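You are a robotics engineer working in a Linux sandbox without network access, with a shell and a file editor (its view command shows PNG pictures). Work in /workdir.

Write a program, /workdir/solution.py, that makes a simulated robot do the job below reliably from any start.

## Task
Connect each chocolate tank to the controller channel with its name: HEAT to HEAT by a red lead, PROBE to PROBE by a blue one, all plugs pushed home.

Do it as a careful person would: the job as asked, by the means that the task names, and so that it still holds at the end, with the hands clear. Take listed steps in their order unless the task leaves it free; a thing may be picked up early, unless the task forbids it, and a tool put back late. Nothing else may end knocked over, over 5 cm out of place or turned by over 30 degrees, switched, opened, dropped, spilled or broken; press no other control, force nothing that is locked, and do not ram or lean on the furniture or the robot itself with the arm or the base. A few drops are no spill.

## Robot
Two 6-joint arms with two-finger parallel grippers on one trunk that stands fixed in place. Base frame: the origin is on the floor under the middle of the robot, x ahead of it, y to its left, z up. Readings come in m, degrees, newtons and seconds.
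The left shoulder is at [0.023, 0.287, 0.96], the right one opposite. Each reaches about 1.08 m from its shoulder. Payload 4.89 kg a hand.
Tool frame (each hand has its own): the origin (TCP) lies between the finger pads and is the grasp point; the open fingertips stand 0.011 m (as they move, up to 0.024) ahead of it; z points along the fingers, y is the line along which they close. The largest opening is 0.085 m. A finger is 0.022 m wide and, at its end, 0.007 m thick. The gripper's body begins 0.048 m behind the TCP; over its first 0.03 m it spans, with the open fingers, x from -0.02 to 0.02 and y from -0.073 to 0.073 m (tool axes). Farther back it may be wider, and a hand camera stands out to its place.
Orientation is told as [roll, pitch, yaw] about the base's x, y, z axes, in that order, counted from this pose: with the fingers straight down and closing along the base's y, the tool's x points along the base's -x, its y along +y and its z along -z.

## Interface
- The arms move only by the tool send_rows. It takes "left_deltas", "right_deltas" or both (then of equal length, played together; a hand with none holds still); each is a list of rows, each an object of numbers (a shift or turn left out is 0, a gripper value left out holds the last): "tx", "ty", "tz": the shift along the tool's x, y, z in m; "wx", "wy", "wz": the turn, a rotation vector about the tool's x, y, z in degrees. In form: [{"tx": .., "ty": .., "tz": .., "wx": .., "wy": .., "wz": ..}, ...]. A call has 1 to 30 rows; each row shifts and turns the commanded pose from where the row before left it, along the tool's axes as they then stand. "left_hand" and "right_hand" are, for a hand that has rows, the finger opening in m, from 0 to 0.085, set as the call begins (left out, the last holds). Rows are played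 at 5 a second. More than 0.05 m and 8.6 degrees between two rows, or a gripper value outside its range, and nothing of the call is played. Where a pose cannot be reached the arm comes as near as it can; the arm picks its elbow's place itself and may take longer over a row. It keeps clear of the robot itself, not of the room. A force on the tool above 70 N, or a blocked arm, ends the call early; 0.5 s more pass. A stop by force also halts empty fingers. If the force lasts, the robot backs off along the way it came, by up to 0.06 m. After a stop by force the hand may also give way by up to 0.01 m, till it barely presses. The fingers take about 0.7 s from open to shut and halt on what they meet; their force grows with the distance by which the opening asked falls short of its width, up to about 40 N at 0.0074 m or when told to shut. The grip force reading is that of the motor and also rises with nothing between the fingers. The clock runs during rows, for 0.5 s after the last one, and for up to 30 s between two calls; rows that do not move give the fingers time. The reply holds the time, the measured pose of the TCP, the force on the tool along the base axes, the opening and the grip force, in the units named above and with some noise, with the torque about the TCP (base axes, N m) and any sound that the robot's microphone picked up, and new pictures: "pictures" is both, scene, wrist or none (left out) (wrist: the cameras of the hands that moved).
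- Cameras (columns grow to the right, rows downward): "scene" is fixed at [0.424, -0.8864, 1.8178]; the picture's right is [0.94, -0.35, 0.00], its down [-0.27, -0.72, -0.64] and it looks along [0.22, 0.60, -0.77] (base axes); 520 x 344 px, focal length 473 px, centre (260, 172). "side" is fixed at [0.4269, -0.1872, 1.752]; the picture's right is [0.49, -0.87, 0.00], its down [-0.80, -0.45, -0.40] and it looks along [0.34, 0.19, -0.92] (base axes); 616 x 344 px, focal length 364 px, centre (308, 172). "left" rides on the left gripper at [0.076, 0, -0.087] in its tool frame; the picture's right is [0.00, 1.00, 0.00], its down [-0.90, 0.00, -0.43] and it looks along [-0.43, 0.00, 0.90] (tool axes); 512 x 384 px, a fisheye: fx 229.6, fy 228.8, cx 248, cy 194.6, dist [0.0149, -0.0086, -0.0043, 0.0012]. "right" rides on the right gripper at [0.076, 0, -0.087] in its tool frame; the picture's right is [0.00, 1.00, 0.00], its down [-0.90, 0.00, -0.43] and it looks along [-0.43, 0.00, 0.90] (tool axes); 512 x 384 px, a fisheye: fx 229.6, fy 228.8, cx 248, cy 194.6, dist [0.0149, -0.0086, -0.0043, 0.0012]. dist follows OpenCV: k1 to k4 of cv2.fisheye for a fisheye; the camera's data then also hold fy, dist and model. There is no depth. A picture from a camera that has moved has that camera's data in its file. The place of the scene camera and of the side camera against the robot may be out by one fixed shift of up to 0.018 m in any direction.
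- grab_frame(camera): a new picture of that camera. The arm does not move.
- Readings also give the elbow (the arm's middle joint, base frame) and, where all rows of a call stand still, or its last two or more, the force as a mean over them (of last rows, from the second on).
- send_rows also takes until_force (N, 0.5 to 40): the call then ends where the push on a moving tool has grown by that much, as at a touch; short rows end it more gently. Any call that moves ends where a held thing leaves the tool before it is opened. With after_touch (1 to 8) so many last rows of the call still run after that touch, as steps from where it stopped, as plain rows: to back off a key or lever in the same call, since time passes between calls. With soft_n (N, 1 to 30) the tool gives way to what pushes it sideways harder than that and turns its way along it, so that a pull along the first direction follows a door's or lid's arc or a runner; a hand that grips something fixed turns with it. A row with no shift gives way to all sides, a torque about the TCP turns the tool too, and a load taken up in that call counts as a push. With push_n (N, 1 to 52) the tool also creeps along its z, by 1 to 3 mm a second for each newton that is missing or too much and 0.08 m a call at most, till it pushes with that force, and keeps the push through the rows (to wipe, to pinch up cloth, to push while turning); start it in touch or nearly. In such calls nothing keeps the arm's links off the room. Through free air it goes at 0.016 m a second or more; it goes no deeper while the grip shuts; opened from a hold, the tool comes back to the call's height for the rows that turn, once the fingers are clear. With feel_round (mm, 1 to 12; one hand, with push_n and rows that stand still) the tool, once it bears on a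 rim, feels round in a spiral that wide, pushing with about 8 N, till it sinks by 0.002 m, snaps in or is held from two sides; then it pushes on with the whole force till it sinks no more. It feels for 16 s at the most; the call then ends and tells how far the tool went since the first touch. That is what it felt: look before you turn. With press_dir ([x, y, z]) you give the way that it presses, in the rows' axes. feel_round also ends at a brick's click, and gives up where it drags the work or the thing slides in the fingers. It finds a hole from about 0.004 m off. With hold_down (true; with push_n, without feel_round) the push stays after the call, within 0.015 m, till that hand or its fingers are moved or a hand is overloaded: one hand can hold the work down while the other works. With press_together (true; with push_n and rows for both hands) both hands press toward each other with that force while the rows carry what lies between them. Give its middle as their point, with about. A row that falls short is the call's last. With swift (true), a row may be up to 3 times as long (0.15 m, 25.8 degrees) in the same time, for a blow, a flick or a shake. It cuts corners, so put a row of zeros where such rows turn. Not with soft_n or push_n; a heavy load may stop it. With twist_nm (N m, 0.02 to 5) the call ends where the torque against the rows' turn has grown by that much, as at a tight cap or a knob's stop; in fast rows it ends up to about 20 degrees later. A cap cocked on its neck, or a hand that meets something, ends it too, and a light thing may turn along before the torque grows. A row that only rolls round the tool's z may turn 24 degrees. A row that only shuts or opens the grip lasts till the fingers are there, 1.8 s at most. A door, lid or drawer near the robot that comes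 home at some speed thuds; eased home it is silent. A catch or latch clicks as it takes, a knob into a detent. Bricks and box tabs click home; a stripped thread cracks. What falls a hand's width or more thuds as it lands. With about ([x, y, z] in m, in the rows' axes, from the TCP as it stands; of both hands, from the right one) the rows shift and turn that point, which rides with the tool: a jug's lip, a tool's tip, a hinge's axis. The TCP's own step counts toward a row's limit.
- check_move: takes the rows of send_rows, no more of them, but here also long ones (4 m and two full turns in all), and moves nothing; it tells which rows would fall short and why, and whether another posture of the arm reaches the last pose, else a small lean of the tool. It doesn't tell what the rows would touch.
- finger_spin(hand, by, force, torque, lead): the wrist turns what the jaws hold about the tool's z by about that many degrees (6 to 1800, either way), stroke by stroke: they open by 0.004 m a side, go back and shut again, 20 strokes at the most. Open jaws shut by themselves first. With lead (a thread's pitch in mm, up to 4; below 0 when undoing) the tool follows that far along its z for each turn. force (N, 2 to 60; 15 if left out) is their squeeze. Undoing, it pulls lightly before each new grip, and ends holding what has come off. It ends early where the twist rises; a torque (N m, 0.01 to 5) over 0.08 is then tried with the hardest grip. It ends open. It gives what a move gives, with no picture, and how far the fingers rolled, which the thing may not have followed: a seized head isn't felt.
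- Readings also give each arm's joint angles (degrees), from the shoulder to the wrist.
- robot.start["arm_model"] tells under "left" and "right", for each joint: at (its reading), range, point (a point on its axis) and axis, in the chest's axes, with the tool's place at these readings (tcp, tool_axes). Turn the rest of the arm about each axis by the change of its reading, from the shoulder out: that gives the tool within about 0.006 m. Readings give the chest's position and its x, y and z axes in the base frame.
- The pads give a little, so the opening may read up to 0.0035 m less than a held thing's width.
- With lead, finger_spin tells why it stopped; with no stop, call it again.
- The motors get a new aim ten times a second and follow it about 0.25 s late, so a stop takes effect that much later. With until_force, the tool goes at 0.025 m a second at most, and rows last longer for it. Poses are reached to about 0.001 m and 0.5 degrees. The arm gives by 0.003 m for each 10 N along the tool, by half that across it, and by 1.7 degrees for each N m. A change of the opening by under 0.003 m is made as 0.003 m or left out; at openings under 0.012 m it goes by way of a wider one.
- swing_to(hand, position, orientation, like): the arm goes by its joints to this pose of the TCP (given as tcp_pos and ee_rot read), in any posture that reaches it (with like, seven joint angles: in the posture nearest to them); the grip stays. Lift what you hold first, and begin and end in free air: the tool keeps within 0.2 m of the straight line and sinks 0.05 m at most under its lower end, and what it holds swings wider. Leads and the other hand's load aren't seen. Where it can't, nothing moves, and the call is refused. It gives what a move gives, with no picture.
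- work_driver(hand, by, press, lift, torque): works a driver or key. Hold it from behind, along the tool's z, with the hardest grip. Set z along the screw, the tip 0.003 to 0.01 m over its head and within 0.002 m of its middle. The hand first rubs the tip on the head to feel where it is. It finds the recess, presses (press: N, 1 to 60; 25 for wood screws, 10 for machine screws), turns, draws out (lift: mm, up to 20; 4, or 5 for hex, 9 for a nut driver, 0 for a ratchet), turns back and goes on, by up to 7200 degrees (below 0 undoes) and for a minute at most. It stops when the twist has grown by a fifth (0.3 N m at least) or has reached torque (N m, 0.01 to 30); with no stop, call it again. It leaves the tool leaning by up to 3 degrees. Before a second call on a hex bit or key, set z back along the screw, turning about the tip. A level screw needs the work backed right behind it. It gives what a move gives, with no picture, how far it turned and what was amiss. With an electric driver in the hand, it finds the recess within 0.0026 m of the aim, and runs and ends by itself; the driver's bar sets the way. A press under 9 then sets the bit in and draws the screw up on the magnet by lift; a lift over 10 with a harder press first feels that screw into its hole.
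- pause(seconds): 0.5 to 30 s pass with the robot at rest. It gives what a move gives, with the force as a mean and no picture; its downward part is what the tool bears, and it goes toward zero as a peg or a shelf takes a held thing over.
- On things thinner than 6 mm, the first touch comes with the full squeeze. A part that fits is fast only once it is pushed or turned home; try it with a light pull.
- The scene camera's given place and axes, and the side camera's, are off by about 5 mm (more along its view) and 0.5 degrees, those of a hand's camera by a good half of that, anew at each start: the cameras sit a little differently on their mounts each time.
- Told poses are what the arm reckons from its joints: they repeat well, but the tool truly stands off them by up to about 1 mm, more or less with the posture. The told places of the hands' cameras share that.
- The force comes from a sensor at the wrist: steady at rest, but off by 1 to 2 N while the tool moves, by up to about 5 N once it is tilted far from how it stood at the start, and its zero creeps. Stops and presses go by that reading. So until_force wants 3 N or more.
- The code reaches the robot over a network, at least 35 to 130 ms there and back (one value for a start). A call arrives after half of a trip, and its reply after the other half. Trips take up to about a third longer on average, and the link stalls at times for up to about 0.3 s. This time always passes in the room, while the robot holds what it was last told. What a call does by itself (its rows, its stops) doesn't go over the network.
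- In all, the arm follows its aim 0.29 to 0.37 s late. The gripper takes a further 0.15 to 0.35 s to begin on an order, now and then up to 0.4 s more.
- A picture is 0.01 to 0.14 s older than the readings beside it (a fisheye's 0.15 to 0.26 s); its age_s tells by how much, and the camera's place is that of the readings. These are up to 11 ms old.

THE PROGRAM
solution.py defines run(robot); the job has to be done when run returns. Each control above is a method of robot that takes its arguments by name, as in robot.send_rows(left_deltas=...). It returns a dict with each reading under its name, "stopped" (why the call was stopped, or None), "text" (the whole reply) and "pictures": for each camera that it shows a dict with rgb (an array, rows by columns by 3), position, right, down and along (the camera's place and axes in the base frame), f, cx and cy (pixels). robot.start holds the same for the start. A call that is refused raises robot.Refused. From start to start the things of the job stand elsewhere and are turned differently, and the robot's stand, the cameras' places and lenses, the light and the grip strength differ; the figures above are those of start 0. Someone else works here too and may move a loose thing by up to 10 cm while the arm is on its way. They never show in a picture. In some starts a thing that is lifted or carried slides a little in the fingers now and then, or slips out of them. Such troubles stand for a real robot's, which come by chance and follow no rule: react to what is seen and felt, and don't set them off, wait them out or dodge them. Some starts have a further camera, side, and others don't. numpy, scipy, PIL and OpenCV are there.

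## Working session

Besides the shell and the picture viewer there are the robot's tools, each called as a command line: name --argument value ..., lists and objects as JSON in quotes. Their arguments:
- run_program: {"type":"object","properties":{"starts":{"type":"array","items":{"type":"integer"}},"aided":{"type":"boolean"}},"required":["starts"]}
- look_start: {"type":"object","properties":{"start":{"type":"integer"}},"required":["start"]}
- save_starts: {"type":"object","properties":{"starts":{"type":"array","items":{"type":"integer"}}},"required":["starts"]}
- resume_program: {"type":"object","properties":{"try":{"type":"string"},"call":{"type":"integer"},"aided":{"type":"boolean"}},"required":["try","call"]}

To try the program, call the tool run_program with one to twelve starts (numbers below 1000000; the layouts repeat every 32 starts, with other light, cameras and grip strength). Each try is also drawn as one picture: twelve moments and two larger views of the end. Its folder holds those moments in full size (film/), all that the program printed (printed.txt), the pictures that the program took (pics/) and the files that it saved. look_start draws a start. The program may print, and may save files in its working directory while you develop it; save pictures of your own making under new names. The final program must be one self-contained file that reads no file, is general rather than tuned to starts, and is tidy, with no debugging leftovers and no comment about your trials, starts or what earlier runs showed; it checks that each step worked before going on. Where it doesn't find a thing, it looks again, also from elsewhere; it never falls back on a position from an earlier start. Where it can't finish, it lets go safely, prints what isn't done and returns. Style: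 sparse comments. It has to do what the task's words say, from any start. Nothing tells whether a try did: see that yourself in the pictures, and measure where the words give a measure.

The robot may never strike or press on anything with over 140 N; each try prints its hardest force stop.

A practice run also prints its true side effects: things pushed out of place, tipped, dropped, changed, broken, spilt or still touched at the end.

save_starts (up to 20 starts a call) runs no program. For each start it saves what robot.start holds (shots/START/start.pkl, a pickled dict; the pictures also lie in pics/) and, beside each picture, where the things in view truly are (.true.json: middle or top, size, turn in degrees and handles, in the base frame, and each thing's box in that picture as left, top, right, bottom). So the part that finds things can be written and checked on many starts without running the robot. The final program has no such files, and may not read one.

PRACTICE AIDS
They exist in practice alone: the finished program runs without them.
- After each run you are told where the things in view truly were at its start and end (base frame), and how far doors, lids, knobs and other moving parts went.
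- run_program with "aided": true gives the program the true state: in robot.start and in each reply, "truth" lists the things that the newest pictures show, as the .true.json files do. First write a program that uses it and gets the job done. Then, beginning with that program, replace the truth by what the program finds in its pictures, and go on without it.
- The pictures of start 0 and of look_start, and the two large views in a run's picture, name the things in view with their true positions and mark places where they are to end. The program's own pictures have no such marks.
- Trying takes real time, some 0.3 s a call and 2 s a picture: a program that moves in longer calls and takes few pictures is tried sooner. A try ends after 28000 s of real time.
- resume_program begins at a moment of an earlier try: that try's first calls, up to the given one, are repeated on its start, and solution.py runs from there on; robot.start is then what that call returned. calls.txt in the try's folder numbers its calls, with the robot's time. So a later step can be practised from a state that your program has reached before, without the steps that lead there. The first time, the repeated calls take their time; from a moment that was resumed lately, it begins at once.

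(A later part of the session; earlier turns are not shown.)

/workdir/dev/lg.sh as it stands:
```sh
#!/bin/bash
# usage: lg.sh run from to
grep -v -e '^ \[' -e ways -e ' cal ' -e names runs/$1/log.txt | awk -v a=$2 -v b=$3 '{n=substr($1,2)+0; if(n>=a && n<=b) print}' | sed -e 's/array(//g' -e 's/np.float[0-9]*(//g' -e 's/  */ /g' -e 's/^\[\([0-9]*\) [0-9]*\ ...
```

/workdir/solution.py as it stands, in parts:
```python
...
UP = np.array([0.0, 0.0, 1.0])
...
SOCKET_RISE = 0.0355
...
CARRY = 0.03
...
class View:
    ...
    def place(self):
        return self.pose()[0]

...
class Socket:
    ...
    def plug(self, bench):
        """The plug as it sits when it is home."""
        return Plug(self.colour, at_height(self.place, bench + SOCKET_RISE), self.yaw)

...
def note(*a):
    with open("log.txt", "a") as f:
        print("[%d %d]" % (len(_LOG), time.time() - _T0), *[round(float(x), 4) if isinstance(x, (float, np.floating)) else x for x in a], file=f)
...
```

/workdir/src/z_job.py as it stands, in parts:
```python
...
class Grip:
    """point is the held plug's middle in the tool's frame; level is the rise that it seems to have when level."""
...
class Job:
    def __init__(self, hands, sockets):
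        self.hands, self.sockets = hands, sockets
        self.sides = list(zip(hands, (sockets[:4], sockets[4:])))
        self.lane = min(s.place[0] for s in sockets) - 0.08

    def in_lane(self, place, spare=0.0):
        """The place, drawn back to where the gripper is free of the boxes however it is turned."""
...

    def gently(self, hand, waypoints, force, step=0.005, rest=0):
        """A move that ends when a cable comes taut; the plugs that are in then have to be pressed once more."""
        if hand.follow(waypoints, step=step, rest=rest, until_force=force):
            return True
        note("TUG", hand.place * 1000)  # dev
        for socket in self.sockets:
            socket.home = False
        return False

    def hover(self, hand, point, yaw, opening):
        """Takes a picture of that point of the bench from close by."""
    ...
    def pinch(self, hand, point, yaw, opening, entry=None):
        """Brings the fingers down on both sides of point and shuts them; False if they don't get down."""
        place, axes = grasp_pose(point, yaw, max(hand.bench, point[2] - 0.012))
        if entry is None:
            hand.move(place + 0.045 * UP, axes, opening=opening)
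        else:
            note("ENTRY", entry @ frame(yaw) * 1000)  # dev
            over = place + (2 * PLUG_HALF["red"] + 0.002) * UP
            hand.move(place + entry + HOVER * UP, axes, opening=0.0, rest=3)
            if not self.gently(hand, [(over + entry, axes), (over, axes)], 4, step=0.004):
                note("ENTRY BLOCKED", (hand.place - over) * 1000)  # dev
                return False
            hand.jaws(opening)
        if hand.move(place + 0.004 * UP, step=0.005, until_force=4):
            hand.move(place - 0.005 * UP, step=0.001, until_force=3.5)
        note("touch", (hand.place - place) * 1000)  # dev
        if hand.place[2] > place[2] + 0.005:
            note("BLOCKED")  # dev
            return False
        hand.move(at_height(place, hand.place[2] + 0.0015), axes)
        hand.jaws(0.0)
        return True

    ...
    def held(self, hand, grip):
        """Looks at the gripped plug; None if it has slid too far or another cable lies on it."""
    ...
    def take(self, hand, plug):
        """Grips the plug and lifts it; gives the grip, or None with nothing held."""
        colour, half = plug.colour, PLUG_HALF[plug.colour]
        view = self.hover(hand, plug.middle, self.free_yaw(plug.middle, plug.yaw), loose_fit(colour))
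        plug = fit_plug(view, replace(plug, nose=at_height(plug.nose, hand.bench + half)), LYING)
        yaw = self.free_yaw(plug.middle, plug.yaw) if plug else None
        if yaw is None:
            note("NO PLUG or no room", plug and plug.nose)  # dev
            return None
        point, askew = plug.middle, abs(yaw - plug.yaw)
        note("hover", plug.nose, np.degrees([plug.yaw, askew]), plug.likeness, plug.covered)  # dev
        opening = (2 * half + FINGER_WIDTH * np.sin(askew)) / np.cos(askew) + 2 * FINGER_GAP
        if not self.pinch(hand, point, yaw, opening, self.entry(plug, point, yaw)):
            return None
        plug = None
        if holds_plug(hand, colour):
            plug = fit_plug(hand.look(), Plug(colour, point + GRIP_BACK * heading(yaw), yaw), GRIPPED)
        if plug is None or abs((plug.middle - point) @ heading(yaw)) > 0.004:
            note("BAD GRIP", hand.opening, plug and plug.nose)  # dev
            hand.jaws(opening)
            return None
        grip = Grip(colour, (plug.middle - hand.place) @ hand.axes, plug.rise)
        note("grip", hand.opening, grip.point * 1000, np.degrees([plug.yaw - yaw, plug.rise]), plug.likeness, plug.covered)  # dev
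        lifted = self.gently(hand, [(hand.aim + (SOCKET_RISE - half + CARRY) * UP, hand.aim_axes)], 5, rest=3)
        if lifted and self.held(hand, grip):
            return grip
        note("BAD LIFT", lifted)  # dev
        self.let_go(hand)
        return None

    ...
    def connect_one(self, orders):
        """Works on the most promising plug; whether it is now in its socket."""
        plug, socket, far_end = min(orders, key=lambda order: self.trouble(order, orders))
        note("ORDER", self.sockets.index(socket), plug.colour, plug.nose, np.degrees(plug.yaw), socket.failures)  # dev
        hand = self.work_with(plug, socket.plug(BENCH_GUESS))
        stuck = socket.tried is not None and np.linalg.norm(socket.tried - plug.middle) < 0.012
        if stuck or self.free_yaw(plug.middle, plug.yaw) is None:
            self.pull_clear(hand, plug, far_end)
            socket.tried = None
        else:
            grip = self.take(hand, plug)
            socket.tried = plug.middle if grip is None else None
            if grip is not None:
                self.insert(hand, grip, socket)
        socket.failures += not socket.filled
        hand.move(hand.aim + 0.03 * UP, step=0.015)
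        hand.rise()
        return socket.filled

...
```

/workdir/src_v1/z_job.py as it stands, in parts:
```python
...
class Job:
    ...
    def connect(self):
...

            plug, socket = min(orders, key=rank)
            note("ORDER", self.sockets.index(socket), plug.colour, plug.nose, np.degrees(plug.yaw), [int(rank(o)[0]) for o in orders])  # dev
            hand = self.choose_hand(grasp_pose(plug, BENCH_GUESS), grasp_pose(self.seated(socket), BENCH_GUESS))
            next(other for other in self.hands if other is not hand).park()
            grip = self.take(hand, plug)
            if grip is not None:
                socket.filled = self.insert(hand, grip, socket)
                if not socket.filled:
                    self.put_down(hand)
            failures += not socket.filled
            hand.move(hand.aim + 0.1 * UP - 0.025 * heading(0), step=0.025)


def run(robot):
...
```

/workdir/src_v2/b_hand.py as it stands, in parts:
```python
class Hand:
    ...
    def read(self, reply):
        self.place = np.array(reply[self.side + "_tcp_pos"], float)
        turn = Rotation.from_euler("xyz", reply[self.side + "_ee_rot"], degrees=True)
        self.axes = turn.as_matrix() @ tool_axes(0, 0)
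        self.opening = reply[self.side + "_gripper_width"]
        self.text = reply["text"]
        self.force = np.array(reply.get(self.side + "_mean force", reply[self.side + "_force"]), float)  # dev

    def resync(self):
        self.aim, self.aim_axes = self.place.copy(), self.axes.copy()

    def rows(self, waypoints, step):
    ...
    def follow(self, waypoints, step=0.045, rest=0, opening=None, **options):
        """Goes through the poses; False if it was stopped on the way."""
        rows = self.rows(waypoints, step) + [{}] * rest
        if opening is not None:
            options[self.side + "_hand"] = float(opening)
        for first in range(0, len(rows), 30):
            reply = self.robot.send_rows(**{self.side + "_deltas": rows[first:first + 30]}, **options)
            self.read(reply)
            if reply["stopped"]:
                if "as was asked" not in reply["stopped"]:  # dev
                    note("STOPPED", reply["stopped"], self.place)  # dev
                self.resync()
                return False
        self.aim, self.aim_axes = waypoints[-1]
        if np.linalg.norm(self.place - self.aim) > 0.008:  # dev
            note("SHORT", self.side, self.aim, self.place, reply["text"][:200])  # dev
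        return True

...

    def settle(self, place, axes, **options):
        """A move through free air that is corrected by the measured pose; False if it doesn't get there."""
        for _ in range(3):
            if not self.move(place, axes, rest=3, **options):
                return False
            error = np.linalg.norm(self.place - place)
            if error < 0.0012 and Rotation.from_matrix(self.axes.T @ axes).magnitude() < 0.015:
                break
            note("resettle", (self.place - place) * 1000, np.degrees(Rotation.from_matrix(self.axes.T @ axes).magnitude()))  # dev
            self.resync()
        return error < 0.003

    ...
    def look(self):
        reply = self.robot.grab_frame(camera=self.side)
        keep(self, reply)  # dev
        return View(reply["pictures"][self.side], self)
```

```bash
cd /workdir && cat src/e_survey.py dev/hooks.py; cat dev/sum.sh; ls runs | tail -15
```

```text
@dataclass(eq=False)
class Socket:
    colour: str
    place: np.ndarray
    yaw: float = 0.0
    neighbour: "Socket" = None
    mate: "Socket" = None
    filled: bool = False
    home: bool = False
    failures: int = 0
    tried: np.ndarray = None

    @property
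    def panel(self):
        return (self.place + self.neighbour.place) / 2

    def plug(self, bench):
        """The plug as it sits when it is home."""
        return Plug(self.colour, at_height(self.place, bench + SOCKET_RISE), self.yaw)

    def gap(self, view):
        """How far the plug in this socket is short of home; None if there is no plug in it."""
        seated = self.plug(view.hand.bench)
        for guess in (0.0, 0.007):
            plug = fit_plug(view, replace(seated, nose=seated.back(guess)), SEATED, tail_only=True)
            note("inspect", round(self.place[1], 3), plug and ((plug.nose - seated.nose) @ frame(self.yaw) * 1000, round(float(plug.likeness), 2)))  # dev
            if plug is not None and plug.likeness > 0.65:
                gap, aside, _ = (seated.nose - plug.nose) @ frame(self.yaw)
                if -0.004 < gap < PIN_LENGTH[self.colour] and abs(aside) < 0.004:
                    return gap
        return None

    def facing(self):
        """A pose of the tool from which the camera sees the whole panel between the open fingers."""
        return self.panel - 0.055 * heading(self.yaw) + 0.075 * UP, tool_axes(self.yaw)

    def square_up(self):
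        across = (self.place - self.neighbour.place) * np.sign(self.place[1] - self.neighbour.place[1])
        self.yaw = self.neighbour.yaw = np.arctan2(-across[0], across[1])


def find_sockets(hands):
    """The eight sockets from left to right, roughly."""
    sockets = []
    for x, y, z in ((0.68, 0.14, 0.96), (0.66, 0.24, 0.99), (0.70, 0.06, 0.94)):
        for hand in hands:
            hand.move([x, hand.sign * y - 0.05, z], tool_axes(0, np.radians(30)), opening=WIDE, rest=3)
            view = hand.look()
            discs = spot_discs(view, BENCH_GUESS + SOCKET_RISE)
            if discs:
                set_white(view, discs)
                discs = spot_discs(view, BENCH_GUESS + SOCKET_RISE)
            for colour, place, _ in sorted(discs, key=lambda disc: -disc[2]):
                if all(s.colour != colour or abs(s.place[1] - place[1]) > 0.06 for s in sockets):
                    sockets.append(Socket(colour, place))
            hand.park()
        sockets.sort(key=lambda s: -s.place[1])
        pairs = list(zip(sockets[::2], sockets[1::2]))
        if len(sockets) == 8 and all(a.colour != b.colour and np.linalg.norm(a.place - b.place) < 0.1 for a, b in pairs):
            for a, b in pairs:
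                a.neighbour, b.neighbour = b, a
                a.square_up()
            return sockets
        if len(sockets) >= 8:
            sockets = []
    return None


def calibrate(hand, own, sockets, scale):
    """Finds the camera's mount and the places of the hand's own four sockets; gives the views that face its
    two panels, or None if the pictures disagree."""
    middle, views = np.mean([s.place for s in own], 0), []
    for yaw, lean, distance in ((0, 30, 0.36), (0, 42, 0.22), (-35, 28, 0.23), (0, 15, 0.25), (35, 28, 0.23)):
        axes = tool_axes(np.radians(yaw), np.radians(lean))
        place = middle - axes @ (CAMERA_PLACE + scale * distance * CAMERA_ALONG)
        hand.move(at_height(place, max(place[2], middle[2] + 0.045)), axes, step=0.035, rest=3)
        views.append(hand.look())
    for socket in own[::2]:
        hand.move(*socket.facing(), step=0.035, rest=3)
        views.append(hand.look())
    hand.park()

    near = sorted((replace(s) for s in sockets), key=lambda s: np.linalg.norm(s.place - middle))[:6]
    places = np.array([s.place for s in near])
    for _ in range(3):
        sightings = []
        for view, (i, socket) in itertools.product(views, enumerate(near)):
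            sight = places[i] - view.place
            if sight @ heading(socket.yaw) > 0.45 * np.linalg.norm(sight):
                centre = fit_disc(view, socket.colour, places[i], socket.yaw)
                if centre is not None:
                    sightings.append((view, i, view.project(centre)))

        def misfit(millis, sightings=sightings, start=places):
            mount, points = millis[:6] / 1000, millis[6:].reshape(-1, 3) / 1000
            errors = [(view.project(points[i], mount) - pixel) / 0.2 for view, i, pixel in sightings]
            return np.concatenate(errors + [millis[:3] / 3, millis[3:6] / 5, (points - start).ravel() / 0.05])

        fit = optimize.least_squares(misfit, np.append(hand.mount, places) * 1000, loss="soft_l1")
        hand.mount, places = fit.x[:6] / 1000, fit.x[6:].reshape(-1, 3) / 1000
    agreed = [i for k, (_, i, _) in enumerate(sightings) if np.hypot(*fit.fun[2 * k:2 * k + 2]) < 4]
    index = [int(np.argmin([np.linalg.norm(s.place - socket.place) for s in near])) for socket in own]
    note("cal", hand.side, len(sightings), len(agreed), [agreed.count(i) for i in index], hand.mount * 1000, places[index] * 1000)  # dev
    if min(agreed.count(i) for i in index) < 4 or len(agreed) < 0.8 * len(sightings):
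        hand.mount = np.zeros(6)
        return None
    for socket, i in zip(own, index):
        socket.place = places[i]
    for socket in own:
        socket.square_up()
    hand.bench = np.mean([s.place[2] for s in own]) - SOCKET_RISE
    return views[-2:]


def read_name(view, socket):
    """The name printed over a panel's sockets, as a normalised picture."""
    rgb, _ = patch(view, socket.panel, -frame(socket.yaw)[:, 1], -UP, (-0.04, 0.04), (-0.084, -0.03), 0.0005)
    shade = rgb.max(-1) / np.percentile(rgb.max(-1), 75)
    blots, _ = ndimage.label(shade < 0.6)
    rim = np.concatenate([blots[0], blots[-1], blots[:, 0], blots[:, -1]])
    letters = [box for k, box in enumerate(ndimage.find_objects(blots), 1)
               if k not in rim and box[0].stop - box[0].start > 24]
    if not letters:
        return None
    rows, columns = (slice(min(box[k].start for box in letters), max(box[k].stop for box in letters)) for k in (0, 1))
    word = cv2.GaussianBlur(cv2.resize(shade[rows, columns], (64, 28), interpolation=cv2.INTER_AREA), (0, 0), 1.0)
    word = word.ravel() - word.mean()
    return word / np.linalg.norm(word)


def survey(hands, scale):
    """The sockets, each with the one that its lead has to join it to; None if something wasn't plainly seen.
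    scale sets how far off the pictures are taken."""
    sockets = find_sockets(hands)
    if sockets is None:
        return None
    views = []
    for hand, own in zip(hands, (sockets[:4], sockets[4:])):
        facing = calibrate(hand, own, sockets, scale)
        if facing is None:
            return None
        views += facing
    names = [read_name(view, socket) for view, socket in zip(views, sockets[::2])]
    if any(name is None for name in names):
        return None
    worst, best = sorted((min(names[a] @ names[b] for a, b in pairs), pairs) for pairs in PAIRINGS)[1:]
    note("names", best, worst)  # dev
    if best[0] < worst[0] + 0.1:
        return None
    for a, b in best[1]:
        for first, second in itertools.product(sockets[2 * a:2 * a + 2], sockets[2 * b:2 * b + 2]):
            if first.colour == second.colour:
                first.mate, second.mate = second, first
    return sockets


import pickle, time
np.set_printoptions(precision=2, suppress=True, linewidth=250)
_LOG = []
_T0 = time.time()
def note(*a):
    with open("log.txt", "a") as f:
        print("[%d %d]" % (len(_LOG), time.time() - _T0), *[round(float(x), 4) if isinstance(x, (float, np.floating)) else x for x in a], file=f)
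def heard(reply):
    return [l for l in reply["text"].split("\n") if "heard" in l]
def keep(hand, reply):
    e = dict(side=hand.side, pic=reply["pictures"][hand.side], place=hand.place, axes=hand.axes, opening=hand.opening,
             mount=hand.mount.copy(), balance=hand.balance.copy(), bench=hand.bench, truth=reply.get("truth"), time=reply.get("time_s"))
    _LOG.append(None)
    with open("views.pkl", "ab") as f:
        pickle.dump(e, f)
#!/bin/bash
cd /workdir
for d in runs/$1_start*; do r=$(basename $d); echo "== $r: $(cat $d/printed.txt | head -3 | tr '\n' ' ' | tr -d ',') $(tail -1 $d/calls.txt)"; dev/lg.sh $r 0 999 110 | grep -e 'push.*False' -e BAD -e ENTRY -e PULL -e 'NO ' -e STOP -e SHORT -e TUG -e PRESS -e BLOCKED -e 'inspect.*None' | head -${2:-12} | tr '\n' ';'; echo; done
016_start12
017_start6
018_start12
019_start47
019_start48
019_start50
019_start51
019_start53
019_start54
019_start55
019_start56
019_start57
019_start58
019_start59
019_start60
```

```bash
cd /workdir && dev/sum.sh 019 20; cat dev/lg.sh; for s in 57 59; do echo == $s; dev/lg.sh 019_start$s 0 999 200 | grep -B8 -A3 'push.*False' | grep -v cost | head -40; done
```

```text
== 019_start47: filled [1 1 1 1 1 1 1 1] failures [0 0 0 0 0 0 0 0]  253 487.9 s send_rows
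[31] ENTRY [ 0. 10. 0.];
== 019_start48: filled [1 1 1 1 1 1 1 1] failures [0 0 0 0 0 4 0 0]  373 781.3 s send_rows
[55] ENTRY [-4. 4. 0.];[56] TUG [ 799. -227.9 794.3];[56] BAD LIFT False;[59] ENTRY [-14. 4. 0.];[65] PULL [ 774.9 -199.29 742.3 ] -36.538;[68] ENTRY [14. -4. 0.];[68] BLOCKED;[71] PULL [ 783.12 -206.71 741.3 ] -72.350;[78] PRESS -0.000 0.014;[78] push [ 0.29 -0.23 -2. ] [-0.3 -0.6 -0.2] False;[80] PRESS 0.000 0.014;[80] push [0.08 0.1 1.2 ] [-0.8 -0.7 -0.4] False;[80] PRESS 0.000 0.012;[80] push [ 0.15 -0.07 0.5 ] [-1.1 0.1 -0.1] False;[82] PRESS 0.000 0.014;[82] push [ 1.71 -0.21 0.72] [-1.1 1.9 0.1] False;[84] PRESS -0.0 0.014;[84] push [ 0. -0.57 -0.58] [-1.3 2.5 -1.3] False;[84] PRESS 0.0 0.013;[84] push [ 0.89 -0.83 -0.18] [-1.1 -0.6 -1. ] False;
== 019_start50: filled [1 1 1 1 1 1 1 1] failures [0 0 0 0 0 2 0 0]  350 704.9 s send_rows
[61] ENTRY [-2. 6. 0.];[62] TUG [ 806.8 -322.8 792.6];[62] BAD LIFT False;[65] PULL [ 779.63 -295.14 743.39] -35.699;[68] ENTRY [12. -4. 0.];[72] PRESS -0.000 0.014;[72] push [ 0.27 0.79 -1.24] [-4.3 0.5 2.1] False;[72] PRESS 0.000 0.012;[72] push [ 0.53 0.28 -0.14] [-2.8 1.6 1.3] False;[74] PRESS 0.000 0.014;[74] push [-0.65 0.69 1.16] [-3.1 2.2 0.3] False;[74] PRESS 0.000 0.013;[74] push [-0.04 0.52 1.56] [-4.9 2.3 1. ] False;[75] SHORT left [0.62 0.39 1.03] [0.62 0.39 1.02] time_s: 646.3;[75] SHORT left [0.62 0.39 1.03] [0.62 0.39 1.02] time_s: 648.1;[76] PRESS 0.000 0.014;[76] push [-0.71 -0.05 1.22] [-1.4 -0.2 0. ] False;[78] PRESS 0.000 0.014;[78] push [ 1.29 -0.31 0.22] [-1.4 0.3 -0.2] False;[78] PRESS 0.000 0.012;
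== 019_start51: filled [1 1 1 1 1 1 1 1] failures [0 0 0 0 0 2 0 0]  291 593.4 s send_rows
[57] BAD LIFT True;[66] PULL [ 752.09 -281.84 786.57] -14.537;[69] ENTRY [0. 0. 0.];
== 019_start53: filled [1 1 1 1 1 1 1 1] failures [0 0 0 0 0 0 2 0]  344 686.0 s send_rows
[58] push [-5.37 0.22 -0.13] [-1.2 -0.2 -0.3] False;[58] PRESS 0.005 0.012;[61] ENTRY [ 6. -2. 0.];[61] TUG [ 736.5 -187.5 780.9];[61] ENTRY BLOCKED [ 2.48 -1.15 -1.44];[64] PULL [ 677.92 -178.86 744.24] -17.711;[67] ENTRY [0. 4. 0.];[71] PRESS -0.000 0.014;[71] push [ 0.09 -0.27 0.07] [-2.4 0. 2.5] False;[71] PRESS -0.000 0.012;[71] push [ 0.95 -0.24 -0.33] [-2.3 -1.2 1.2] False;[73] PRESS -0.000 0.014;[73] push [1.14 0.02 0.27] [-2.3 -0.4 2.2] False;[73] PRESS 0.0 0.013;[73] push [ 0.36 -0.3 -0.13] [-2.7 -1.3 0.8] False;[75] PRESS 0.000 0.014;[75] push [0.22 0.49 0.07] [-3.1 2.9 0.2] False;[75] PRESS 0.000 0.012;[75] push [ 0.23 0.49 -0.53] [-3. 2.1 2.2] False;[77] PRESS 0.000 0.013;
== 019_start54: filled [1 1 1 1 1 1 1 1] failures [0 0 0 0 0 0 0 0]  256 528.6 s send_rows
[61] ENTRY [-0. 2. 0.];
== 019_start55: filled [1 1 1 1 1 1 1 1] failures [0 0 0 0 0 0 0 0]  266 541.1 s send_rows
[61] ENTRY [-4. -6. 0.];[66] PRESS 0.001 0.012;[66] push [-0.65 -1.13 0.56] [-2.6 -3.6 1.1] False;
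== 019_start56: filled [1 1 1 1 1 1 1 1] failures [0 0 0 0 0 0 0 0]  255 524.8 s send_rows

== 019_start57: filled [1 1 1 1 1 1 1 1] failures [0 0 0 0 0 0 0 0]  259 520.2 s send_rows
[40] push [-13.72 0.06 -0.57] [-1.7 -0.8 2.3] False;[40] push [-14.41 -0. -0.37] [-1.7 -1. 0.1] False;[61] ENTRY [0. 0. 0.];
== 019_start58: filled [1 1 1 1 1 1 1 1] failures [0 0 0 0 0 0 0 0]  249 501.9 s send_rows

== 019_start59: filled [1 1 1 1 1 1 1 1] failures [0 0 0 0 0 0 0 0]  261 510.1 s send_rows
[52] push [-12.65 -0.1 -1.2 ] [-2. -0.5 1.1] False;[52] push [-12.66 0.2 -0.1 ] [-3.7 0.4 1. ] False;[52] push [-5.36 0.19 -0.7 ] [-1.4 0.7 -0.8] False;[52] PRESS 0.005 0.013;
== 019_start60: filled [1 1 1 1 1 1 1 1] failures [0 0 0 0 0 0 0 0]  257 501.0 s send_rows
[46] push [-2.28 0.31 0.63] [ 3.5 0.3 -2.4] False;[46] PRESS 0.002 0.013;
#!/bin/bash
# usage: lg.sh run from to
grep -v -e '^ \[' -e ways -e ' cal ' -e names runs/$1/log.txt | awk -v a=$2 -v b=$3 '{n=substr($1,2)+0; if(n>=a && n<=b) print}' | sed -e 's/array(//g' -e 's/np.float[0-9]*(//g' -e 's/  */ /g' -e 's/^\[\([0-9]*\) [0-9]*\]/[\1]/' -e 's/\(\.[0-9][0-9][0-9]\)[0-9]*/\1/g' | cut -c1-${4:-200}
== 57
[36] ORDER 3 blue [ 0.79 -0.15 0.75] 4.797 0
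[37] hover [ 0.79 -0.15 0.75] [4.9 0. ] 0.882 0.0
[37] touch [ 0.57 0.65 -0.04]
[38] grip 0.013 [-0.71 0.73 20.82] [ 0.89 -3.44] 0.820 0.0
[39] held ([ 0.75, -0.3 , -0.06]), [0.57, 0.82]), 0.83, 0.0)
[40] held ([ 0.93, -0.47, -0.05]), [0.08, 1.35]), 0.84, 0.0)
[40] socket [-0.32 0.2 0. ]
[40] push [-13.72 0.06 -0.57] [-1.7 -0.8 2.3] False
[40] push [-14.41 -0. -0.37] [-1.7 -1. 0.1] False
[40] push [-0.33 0.81 -1.07] [-1.5 -0.9 -1.3] True
[42] plugs [('r', 788, -235, -4, 0.86), ('r', 787, -105, 0, 0.84), ('b', 735, -308, 6, 0.83), ('b', 787, -23, -39, 0.78)] [2, 2]
== 59
[48] ORDER 3 blue [ 0.76 -0.1 0.75] -60.853 0
[49] hover [ 0.77 -0.1 0.75] [-57.78 0. ] 0.866 0.0
[49] touch [ 0.77 -0.06 0.47]
[50] grip 0.013 [-1.43 0.48 21.7 ] [ 1.11 -6.16] 0.817 0.0
[51] held ([ 1.38, 0.32, -0.02]), [1.48, 2.03]), 0.81, 0.0)
[52] held ([ 0.4 , 0.73, -0.05]), [0.46, 1.05]), 0.81, 0.0)
[52] socket [1.17 2.59 0. ]
[52] push [-12.65 -0.1 -1.2 ] [-2. -0.5 1.1] False
[52] push [-12.66 0.2 -0.1 ] [-3.7 0.4 1. ] False
[52] push [-5.36 0.19 -0.7 ] [-1.4 0.7 -0.8] False
[52] PRESS 0.005 0.013
[52] push [ 2.08 -0.77 0.68] [-1.7 -0.6 2.3] True
[54] plugs [('r', 816, -179, 9, 0.85), ('r', 796, -53, 4, 0.85)] [2, []]
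```

```bash
cd /workdir && cat > dev/gr.py <<'E'
import sys,re,glob
import numpy as np
for d in sorted(glob.glob('runs/%s_start*'%sys.argv[1])):
    out=[];cur=None
    for l in open(d+'/log.txt'):
        l=re.sub(r'array\(|np\.float\d*\(','',l)
        n=[float(x) for x in re.findall(r'-?\d+\.?\d*(?:e-?\d+)?',l.split('] ',1)[1])] if '] ' in l else []
        if ' ORDER ' in l:
            cur=dict(s=int(n[0]),c=l.split()[4][0],p=[],h=[]);out.append(cur)
        elif ' grip ' in l and cur: cur['g']=n[5]
        elif ' held ' in l and cur and len(n)>4: cur['h'].append(n[4])
        elif ' push ' in l and cur and not cur.get('done'):
            cur['p'].append((n[0],n[2],'True' in l)); cur['done']='True' in l or n[0]>-8
    print(d[-7:],' | '.join('%d%s g%.1f h%.1f %s'%(o['s'],o['c'],o['g'],o['h'][-1],'ok' if o['p'][0][2] else 'MISS%d'%len(o['p'])) for o in out if o['p'] and 'g' in o))
E
python3 dev/gr.py 019
```

```text
start47 3b g-2.6 h1.1 ok | 0r g-3.5 h0.2 ok | 2r g-2.9 h-0.1 ok | 1b g-3.2 h0.9 ok | 4r g-2.4 h0.5 ok | 7b g-2.5 h0.7 ok | 5b g-2.3 h1.9 ok | 6r g-2.2 h-0.5 ok
start48 2r g-3.0 h-0.1 ok | 0r g-2.3 h-0.8 ok | 7b g-2.6 h0.6 ok | 3b g-2.5 h1.2 ok | 4r g-3.2 h0.3 ok | 6r g-3.4 h0.1 ok | 1b g-2.4 h0.7 ok | 5b g-2.0 h-0.3 ok
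start50 2r g-3.2 h0.7 ok | 0r g-2.5 h-1.1 ok | 7b g-2.9 h0.5 ok | 3b g-2.4 h1.4 ok | 1b g-2.2 h-1.2 ok | 4r g-2.9 h0.9 ok | 6r g-2.6 h-0.4 ok | 5b g-2.8 h0.6 ok
start51 4r g-3.4 h1.0 ok | 3b g-2.9 h1.0 ok | 1b g-3.2 h0.8 ok | 2r g-2.8 h0.6 ok | 0r g-2.9 h0.8 ok | 7b g-2.9 h0.4 ok | 6r g-3.0 h-0.8 ok | 5b g-3.1 h0.6 ok
start53 2r g-3.1 h1.2 ok | 0r g-2.9 h-0.1 ok | 7b g-3.2 h2.3 ok | 4r g-2.6 h0.1 ok | 3b g-3.0 h1.1 ok | 1b g-2.5 h0.4 ok | 5b g-3.1 h1.7 MISS1 | 6r g-2.6 h-0.5 ok
start54 2r g-2.7 h3.6 ok | 0r g-2.0 h1.8 ok | 7b g-2.5 h0.1 ok | 1b g-3.1 h0.3 ok | 5b g-2.8 h0.5 ok | 4r g-2.9 h-0.1 ok | 3b g-2.3 h0.7 ok | 6r g-2.4 h-0.6 ok
start55 5b g-2.5 h1.5 ok | 7b g-2.3 h2.4 ok | 0r g-3.0 h-0.7 ok | 3b g-3.7 h1.7 ok | 1b g-3.8 h0.8 ok | 4r g-3.0 h0.9 ok | 6r g-2.5 h0.2 ok | 2r g-2.5 h-0.7 ok
start56 0r g-2.4 h-0.4 ok | 7b g-2.7 h1.5 ok | 5b g-2.2 h0.9 ok | 1b g-1.9 h1.0 ok | 6r g-2.0 h-0.5 ok | 2r g-2.7 h-0.0 ok | 4r g-2.8 h-0.8 ok | 3b g-2.1 h0.8 ok
start57 0r g-3.5 h-0.1 ok | 7b g-2.6 h0.5 ok | 2r g-2.9 h0.3 ok | 3b g-3.4 h1.4 MISS3 | 4r g-3.4 h0.4 ok | 5b g-3.4 h1.6 ok | 6r g-3.1 h0.0 ok | 1b g-2.5 h0.3 ok
start58 3b g-2.9 h1.0 ok | 2r g-2.3 h1.0 ok | 1b g-2.7 h0.4 ok | 0r g-2.1 h0.2 ok | 5b g-2.5 h1.2 ok | 7b g-2.1 h0.2 ok | 4r g-3.4 h1.6 ok | 6r g-3.1 h0.4 ok
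start59 7b g-2.7 h0.3 ok | 0r g-2.8 h-0.2 ok | 5b g-2.3 h0.5 ok | 2r g-2.3 h-0.0 ok | 1b g-3.2 h0.6 ok | 3b g-6.2 h1.1 MISS3 | 4r g-2.5 h0.5 ok | 6r g-3.0 h-0.0 ok
start60 4r g-2.9 h0.2 ok | 5b g-3.0 h0.7 ok | 6r g-2.5 h-0.7 ok | 7b g-1.9 h0.4 ok | 3b g-4.0 h1.3 MISS1 | 0r g-2.5 h0.0 ok | 2r g-2.8 h-0.4 ok | 1b g-3.1 h1.1 ok
```

```bash
cd /workdir && dev/lg.sh 019_start50 71 80 260; grep -n -A12 'SHORT' runs/019_start50/log.txt | head -40; awk '$2>630 && $2<650' runs/019_start50/calls.txt
```

```text
[71] held ([ 0.59, 0.75, -0.02]), [-0.29, 0.63]), 0.84, 0.0)
[71] socket [-0.12 -0.01 0. ]
[71] resettle [-0.38 0.23 -1.78] 0.377
[71] push [-0.25 0.52 0.12] [-2. 0.6 0.9] True
[72] inspect 0.232 ([0.19, 0.36, 0. ]), 0.79)
[72] inspect 0.162 ([-0.12, -0.45, 0. ]), 0.76)
[72] PRESS -0.000 0.014
[72] push [ 0.27 0.79 -1.24] [-4.3 0.5 2.1] False
[72] PRESS 0.000 0.012
[72] push [ 0.53 0.28 -0.14] [-2.8 1.6 1.3] False
[73] inspect 0.232 ([0.3 , 0.12, 0. ]), 0.76)
[73] inspect 0.162 ([ 0.22, -0.48, 0. ]), 0.76)
[74] inspect 0.032 ([-0.15, 0.25, 0. ]), 0.79)
[74] inspect -0.024 ([-0.09, -0.07, 0. ]), 0.77)
[74] PRESS 0.000 0.014
[74] push [-0.65 0.69 1.16] [-3.1 2.2 0.3] False
[74] PRESS 0.000 0.013
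[74] push [-0.04 0.52 1.56] [-4.9 2.3 1. ] False
[75] inspect 0.032 ([0.06, 0.78, 0. ]), 0.78)
[75] inspect -0.024 ([-0.12, -0.05, -0. ]), 0.76)
[75] SHORT left [0.62 0.39 1.03] [0.62 0.39 1.02] time_s: 646.3
[75] SHORT left [0.62 0.39 1.03] [0.62 0.39 1.02] time_s: 648.1
[76] inspect -0.087 ([-0.67, 0.09, -0.01]), 0.79)
[76] inspect -0.143 ([-0.44, -0.38, -0.01]), 0.79)
[76] PRESS 0.000 0.014
[76] push [-0.71 -0.05 1.22] [-1.4 -0.2 0. ] False
[77] inspect -0.087 ([-0.14, 0.1 , -0.01]), 0.8)
[78] inspect -0.272 ([-0.06, 0.34, -0.01]), 0.8)
[78] inspect -0.341 ([-0.18, -0.12, 0. ]), 0.78)
[78] PRESS 0.000 0.014
[78] push [ 1.29 -0.31 0.22] [-1.4 0.3 -0.2] False
[78] PRESS 0.000 0.012
[78] push [ 1.32 -0.07 0.02] [-1.5 -1. -0.1] False
[79] inspect -0.272 ([-0.31, 0.58, -0.01]), 0.79)
[79] inspect -0.341 ([ 0.05, -0.09, 0. ]), 0.78)
173:[75 1114] SHORT left [0.62 0.39 1.03] [0.62 0.39 1.02] time_s: 646.3
174-left_tcp_pos: [0.6196, 0.3909, 1.0212]
175-left_ee_rot: [-0.5, -0.9, -0.4]
176-left_force: [-0.6, -1.3, -0.5]
177-left_moment: [0.19, -0.08, 0.0]
178-left_gripper_width: 0.0851
179-left_finger_force: 0.1
180-le
181:[75 1116] SHORT left [0.62 0.39 1.03] [0.62 0.39 1.02] time_s: 648.1
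182-left_tcp_pos: [0.6188, 0.391, 1.0212]
183-left_ee_rot: [-0.5, -1.0, -0.3]
184-left_force: [-0.3, -0.4, 0.0]
185-left_mean force: [-0.5, -0.9, -0.19]
186-left_moment: [0.07, -0.03, 0.01]
187-left_gripper_wid
188-[76 1121] inspect -0.087 (array([-0.67,  0.09, -0.01]), 0.79)
189-[76 1121] inspect -0.143 (array([-0.44, -0.38, -0.01]), 0.79)
190-[76 1128] PRESS 0.0007 0.0147
191-[76 1133] push [-0.71 -0.05  1.22] [-1.4 -0.2  0. ] False
192-[77 1139] inspect -0.087 (array([-0.14,  0.1 , -0.01]), 0.8)
193-[78 1144] inspect -0.272 (array([-0.06,  0.34, -0.01]), 0.8)
306 630.5 s send_rows
307 632.4 s send_rows
308 633.2 s send_rows
309 635.2 s send_rows
310 637.9 s send_rows
311 639.4 s send_rows
312 641.3 s send_rows
313 641.3 s grab_frame
314 642.8 s send_rows
315 646.3 s send_rows
316 648.1 s send_rows
```

```bash
cd /workdir && python3 - <<'E'
import glob,re,numpy as np
v=[]
for f in sorted(glob.glob('runs/019_start*/log.txt')):
    for l in open(f):
        if ' touch ' in l:
            n=[float(x) for x in re.findall(r'-?\d+\.?\d*',l.split('touch')[1])]; v.append(n)
            if max(map(abs,n))>2: print(f,l.strip())
v=np.array(v);print(len(v),v.mean(0),v.std(0))
for f in sorted(glob.glob('runs/019_start*/log.txt')):
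    for l in open(f):
        if 'resettle' in l: print(f[9:16],l.strip())
E
```

```text
runs/019_start47/log.txt [31 321] touch [0.61 0.45 3.16]
runs/019_start47/log.txt [43 529] touch [ 2.5  -1.22  0.38]
runs/019_start48/log.txt [65 864] touch [ 2.58 -0.43  0.6 ]
runs/019_start48/log.txt [68 937] touch [ 0.46 -0.8  12.9 ]
runs/019_start50/log.txt [43 511] touch [ 3.35  1.57 -0.76]
runs/019_start50/log.txt [49 616] touch [ 2.99 -1.57  1.01]
runs/019_start51/log.txt [66 809] touch [ 0.4  -0.08 -6.07]
runs/019_start55/log.txt [43 508] touch [-2.48  0.21 -0.56]
105 [ 0.34171429 -0.15952381  0.27152381] [0.8810637  0.72703754 1.48565123]
start47 [22 183] resettle [ 0.87 -0.66 -0.63] 0.1991
start47 [28 268] resettle [ 1.06 -0.53  0.31] 0.2879
start47 [52 650] resettle [-0.    1.33  0.03] 0.595
start48 [28 234] resettle [0.93 2.03 0.29] 0.3294
start48 [40 430] resettle [ 1.   -0.6  -0.65] 0.2174
start48 [52 611] resettle [1.2  0.57 0.96] 0.3012
start48 [62 806] resettle [ 1.56  0.4  -0.68] 0.3295
start50 [34 355] resettle [ 0.2  -1.51 -0.8 ] 0.1019
start50 [40 460] resettle [ 0.28  0.8  -1.06] 0.1869
start50 [71 1006] resettle [-0.38  0.23 -1.78] 0.3775
start51 [40 435] resettle [0.44 0.46 1.03] 0.2388
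start51 [72 931] resettle [ 0.26  0.58 -1.38] 0.1677
start53 [28 250] resettle [1.59 0.36 1.28] 0.4061
start53 [58 728] resettle [ 0.93 -1.03 -0.93] 0.293
start53 [70 965] resettle [1.1  0.64 0.14] 0.6123
start54 [22 170] resettle [ 0.35 -1.42  0.96] 0.1802
start54 [34 342] resettle [ 0.68 -0.74 -0.69] 0.4109
start54 [40 444] resettle [ 0.84  0.29 -0.81] 0.1105
start55 [28 259] resettle [ 0.98 -0.82 -0.86] 0.3516
start55 [34 363] resettle [1.13 0.32 0.25] 0.3108
start55 [64 916] resettle [-1.36  0.84 -0.52] 0.6746
start56 [22 193] resettle [0.29 0.17 1.29] 0.2337
start56 [28 283] resettle [ 0.96  0.34 -0.78] 0.2124
start56 [46 616] resettle [1.37 0.52 0.69] 0.5617
start57 [52 641] resettle [ 1.67  0.74 -0.78] 0.181
start57 [58 740] resettle [ 0.04 -1.48  0.46] 0.4107
start58 [22 178] resettle [ 0.89 -0.95 -0.67] 0.1791
start58 [64 829] resettle [1.24 0.03 0.7 ] 0.4252
start59 [34 318] resettle [-0.43  1.26 -0.81] 0.2597
start59 [40 433] resettle [ 0.73 -1.44  0.48] 0.2745
start59 [46 541] resettle [ 0.52 -0.3  -1.37] 0.363
start60 [40 467] resettle [ 0.78 -0.67 -1.23] 0.3324
start60 [46 565] resettle [ 1.31  0.08 -0.97] 0.2609
start60 [58 765] resettle [ 0.63 -0.43  0.97] 0.3697
```

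```bash
cd /workdir && rm -rf src_v3 && cp -r src src_v3 && python3 - <<'E'
import re
def sub(path, old, new):
    s=open(path).read(); assert s.count(old)==1,(path,old,s.count(old)); open(path,'w').write(s.replace(old,new))
B='src/b_hand.py'; Z='src/z_job.py'
sub(B,'''            reply = self.robot.send_rows(**{self.side + "_deltas": rows[first:first + 30]}, **options)
            self.read(reply)
''','''            try:
                reply = self.robot.send_rows(**{self.side + "_deltas": rows[first:first + 30]}, **options)
            except self.robot.Refused as refusal:
                print(f"A move of the {self.side} arm was refused: {refusal}")
                self.resync()
                return False
            self.read(reply)
''')
sub(B,'''        reply = self.robot.grab_frame(camera=self.side)
''','''        """Takes a picture; the moves that follow are reckoned from the pose that it was taken at."""
        self.resync()
        reply = self.robot.grab_frame(camera=self.side)
''')
sub(B,'''    def settle(self, place, axes, **options):''','''    def gently(self, waypoints, force, step=0.005, rest=0):
        """A move that ends when a cable comes taut; False if one does."""
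        return self.follow(waypoints, step=step, rest=rest, until_force=force)

    def settle(self, place, axes, **options):''')
sub(Z,'''    def gently(self, hand, waypoints, force, step=0.005, rest=0):
        """A move that ends when a cable comes taut; the plugs that are in then have to be pressed once more."""
        if hand.follow(waypoints, step=step, rest=rest, until_force=force):
            return True
        note("TUG", hand.place * 1000)  # dev
        for socket in self.sockets:
            socket.home = False
        return False

''','')
s=open(Z).read(); s=s.replace('self.gently(hand, ','hand.gently('); open(Z,'w').write(s)
sub(Z,'''        socket.failures += not socket.filled
''','''        if not socket.filled:
            socket.failures += 1
            # A lead may have been tugged, so every plug gets another press in the end.
            for other in self.sockets:
                other.home = False
''')
sub(Z,'''        self.lane = min(s.place[0] for s in sockets) - 0.08
''','''        self.lane = min(s.place[0] for s in sockets) - 0.08
        self.rises = []
''')
sub(Z,'''        grip = Grip(colour, (plug.middle - hand.place) @ hand.axes, plug.rise)
''','''        self.rises.append(plug.rise)
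        grip = Grip(colour, (plug.middle - hand.place) @ hand.axes, np.median(self.rises))
''')
sub(Z,'''        lifted = hand.gently([(hand.aim + (SOCKET_RISE - half + CARRY) * UP, hand.aim_axes)], 5, rest=3)
        if lifted and self.held(hand, grip):
            return grip
''','''        raised = hand.aim + (SOCKET_RISE - half + CARRY) * UP
        lifted = hand.gently([(raised, hand.aim_axes)], 5, rest=3)
        if lifted and self.held(hand, grip):
            return grip
''')
E
./build.sh && grep -n 'gently' solution.py
```

```text
1118 solution.py
200:    def gently(self, waypoints, force, step=0.005, rest=0):
831:            if not hand.gently([(over + entry, axes), (over, axes)], 4, step=0.004):
893:        hand.gently([(drawn, hand.aim_axes), (at_height(place, drawn[2]), axes)], 5)
933:        lifted = hand.gently([(raised, hand.aim_axes)], 5, rest=3)
950:            arrived = hand.gently(way + [(gate, axes)], 6, rest=3)
1009:        hand.gently([(self.in_lane(hand.aim, 0.02), hand.aim_axes)], 6)
```

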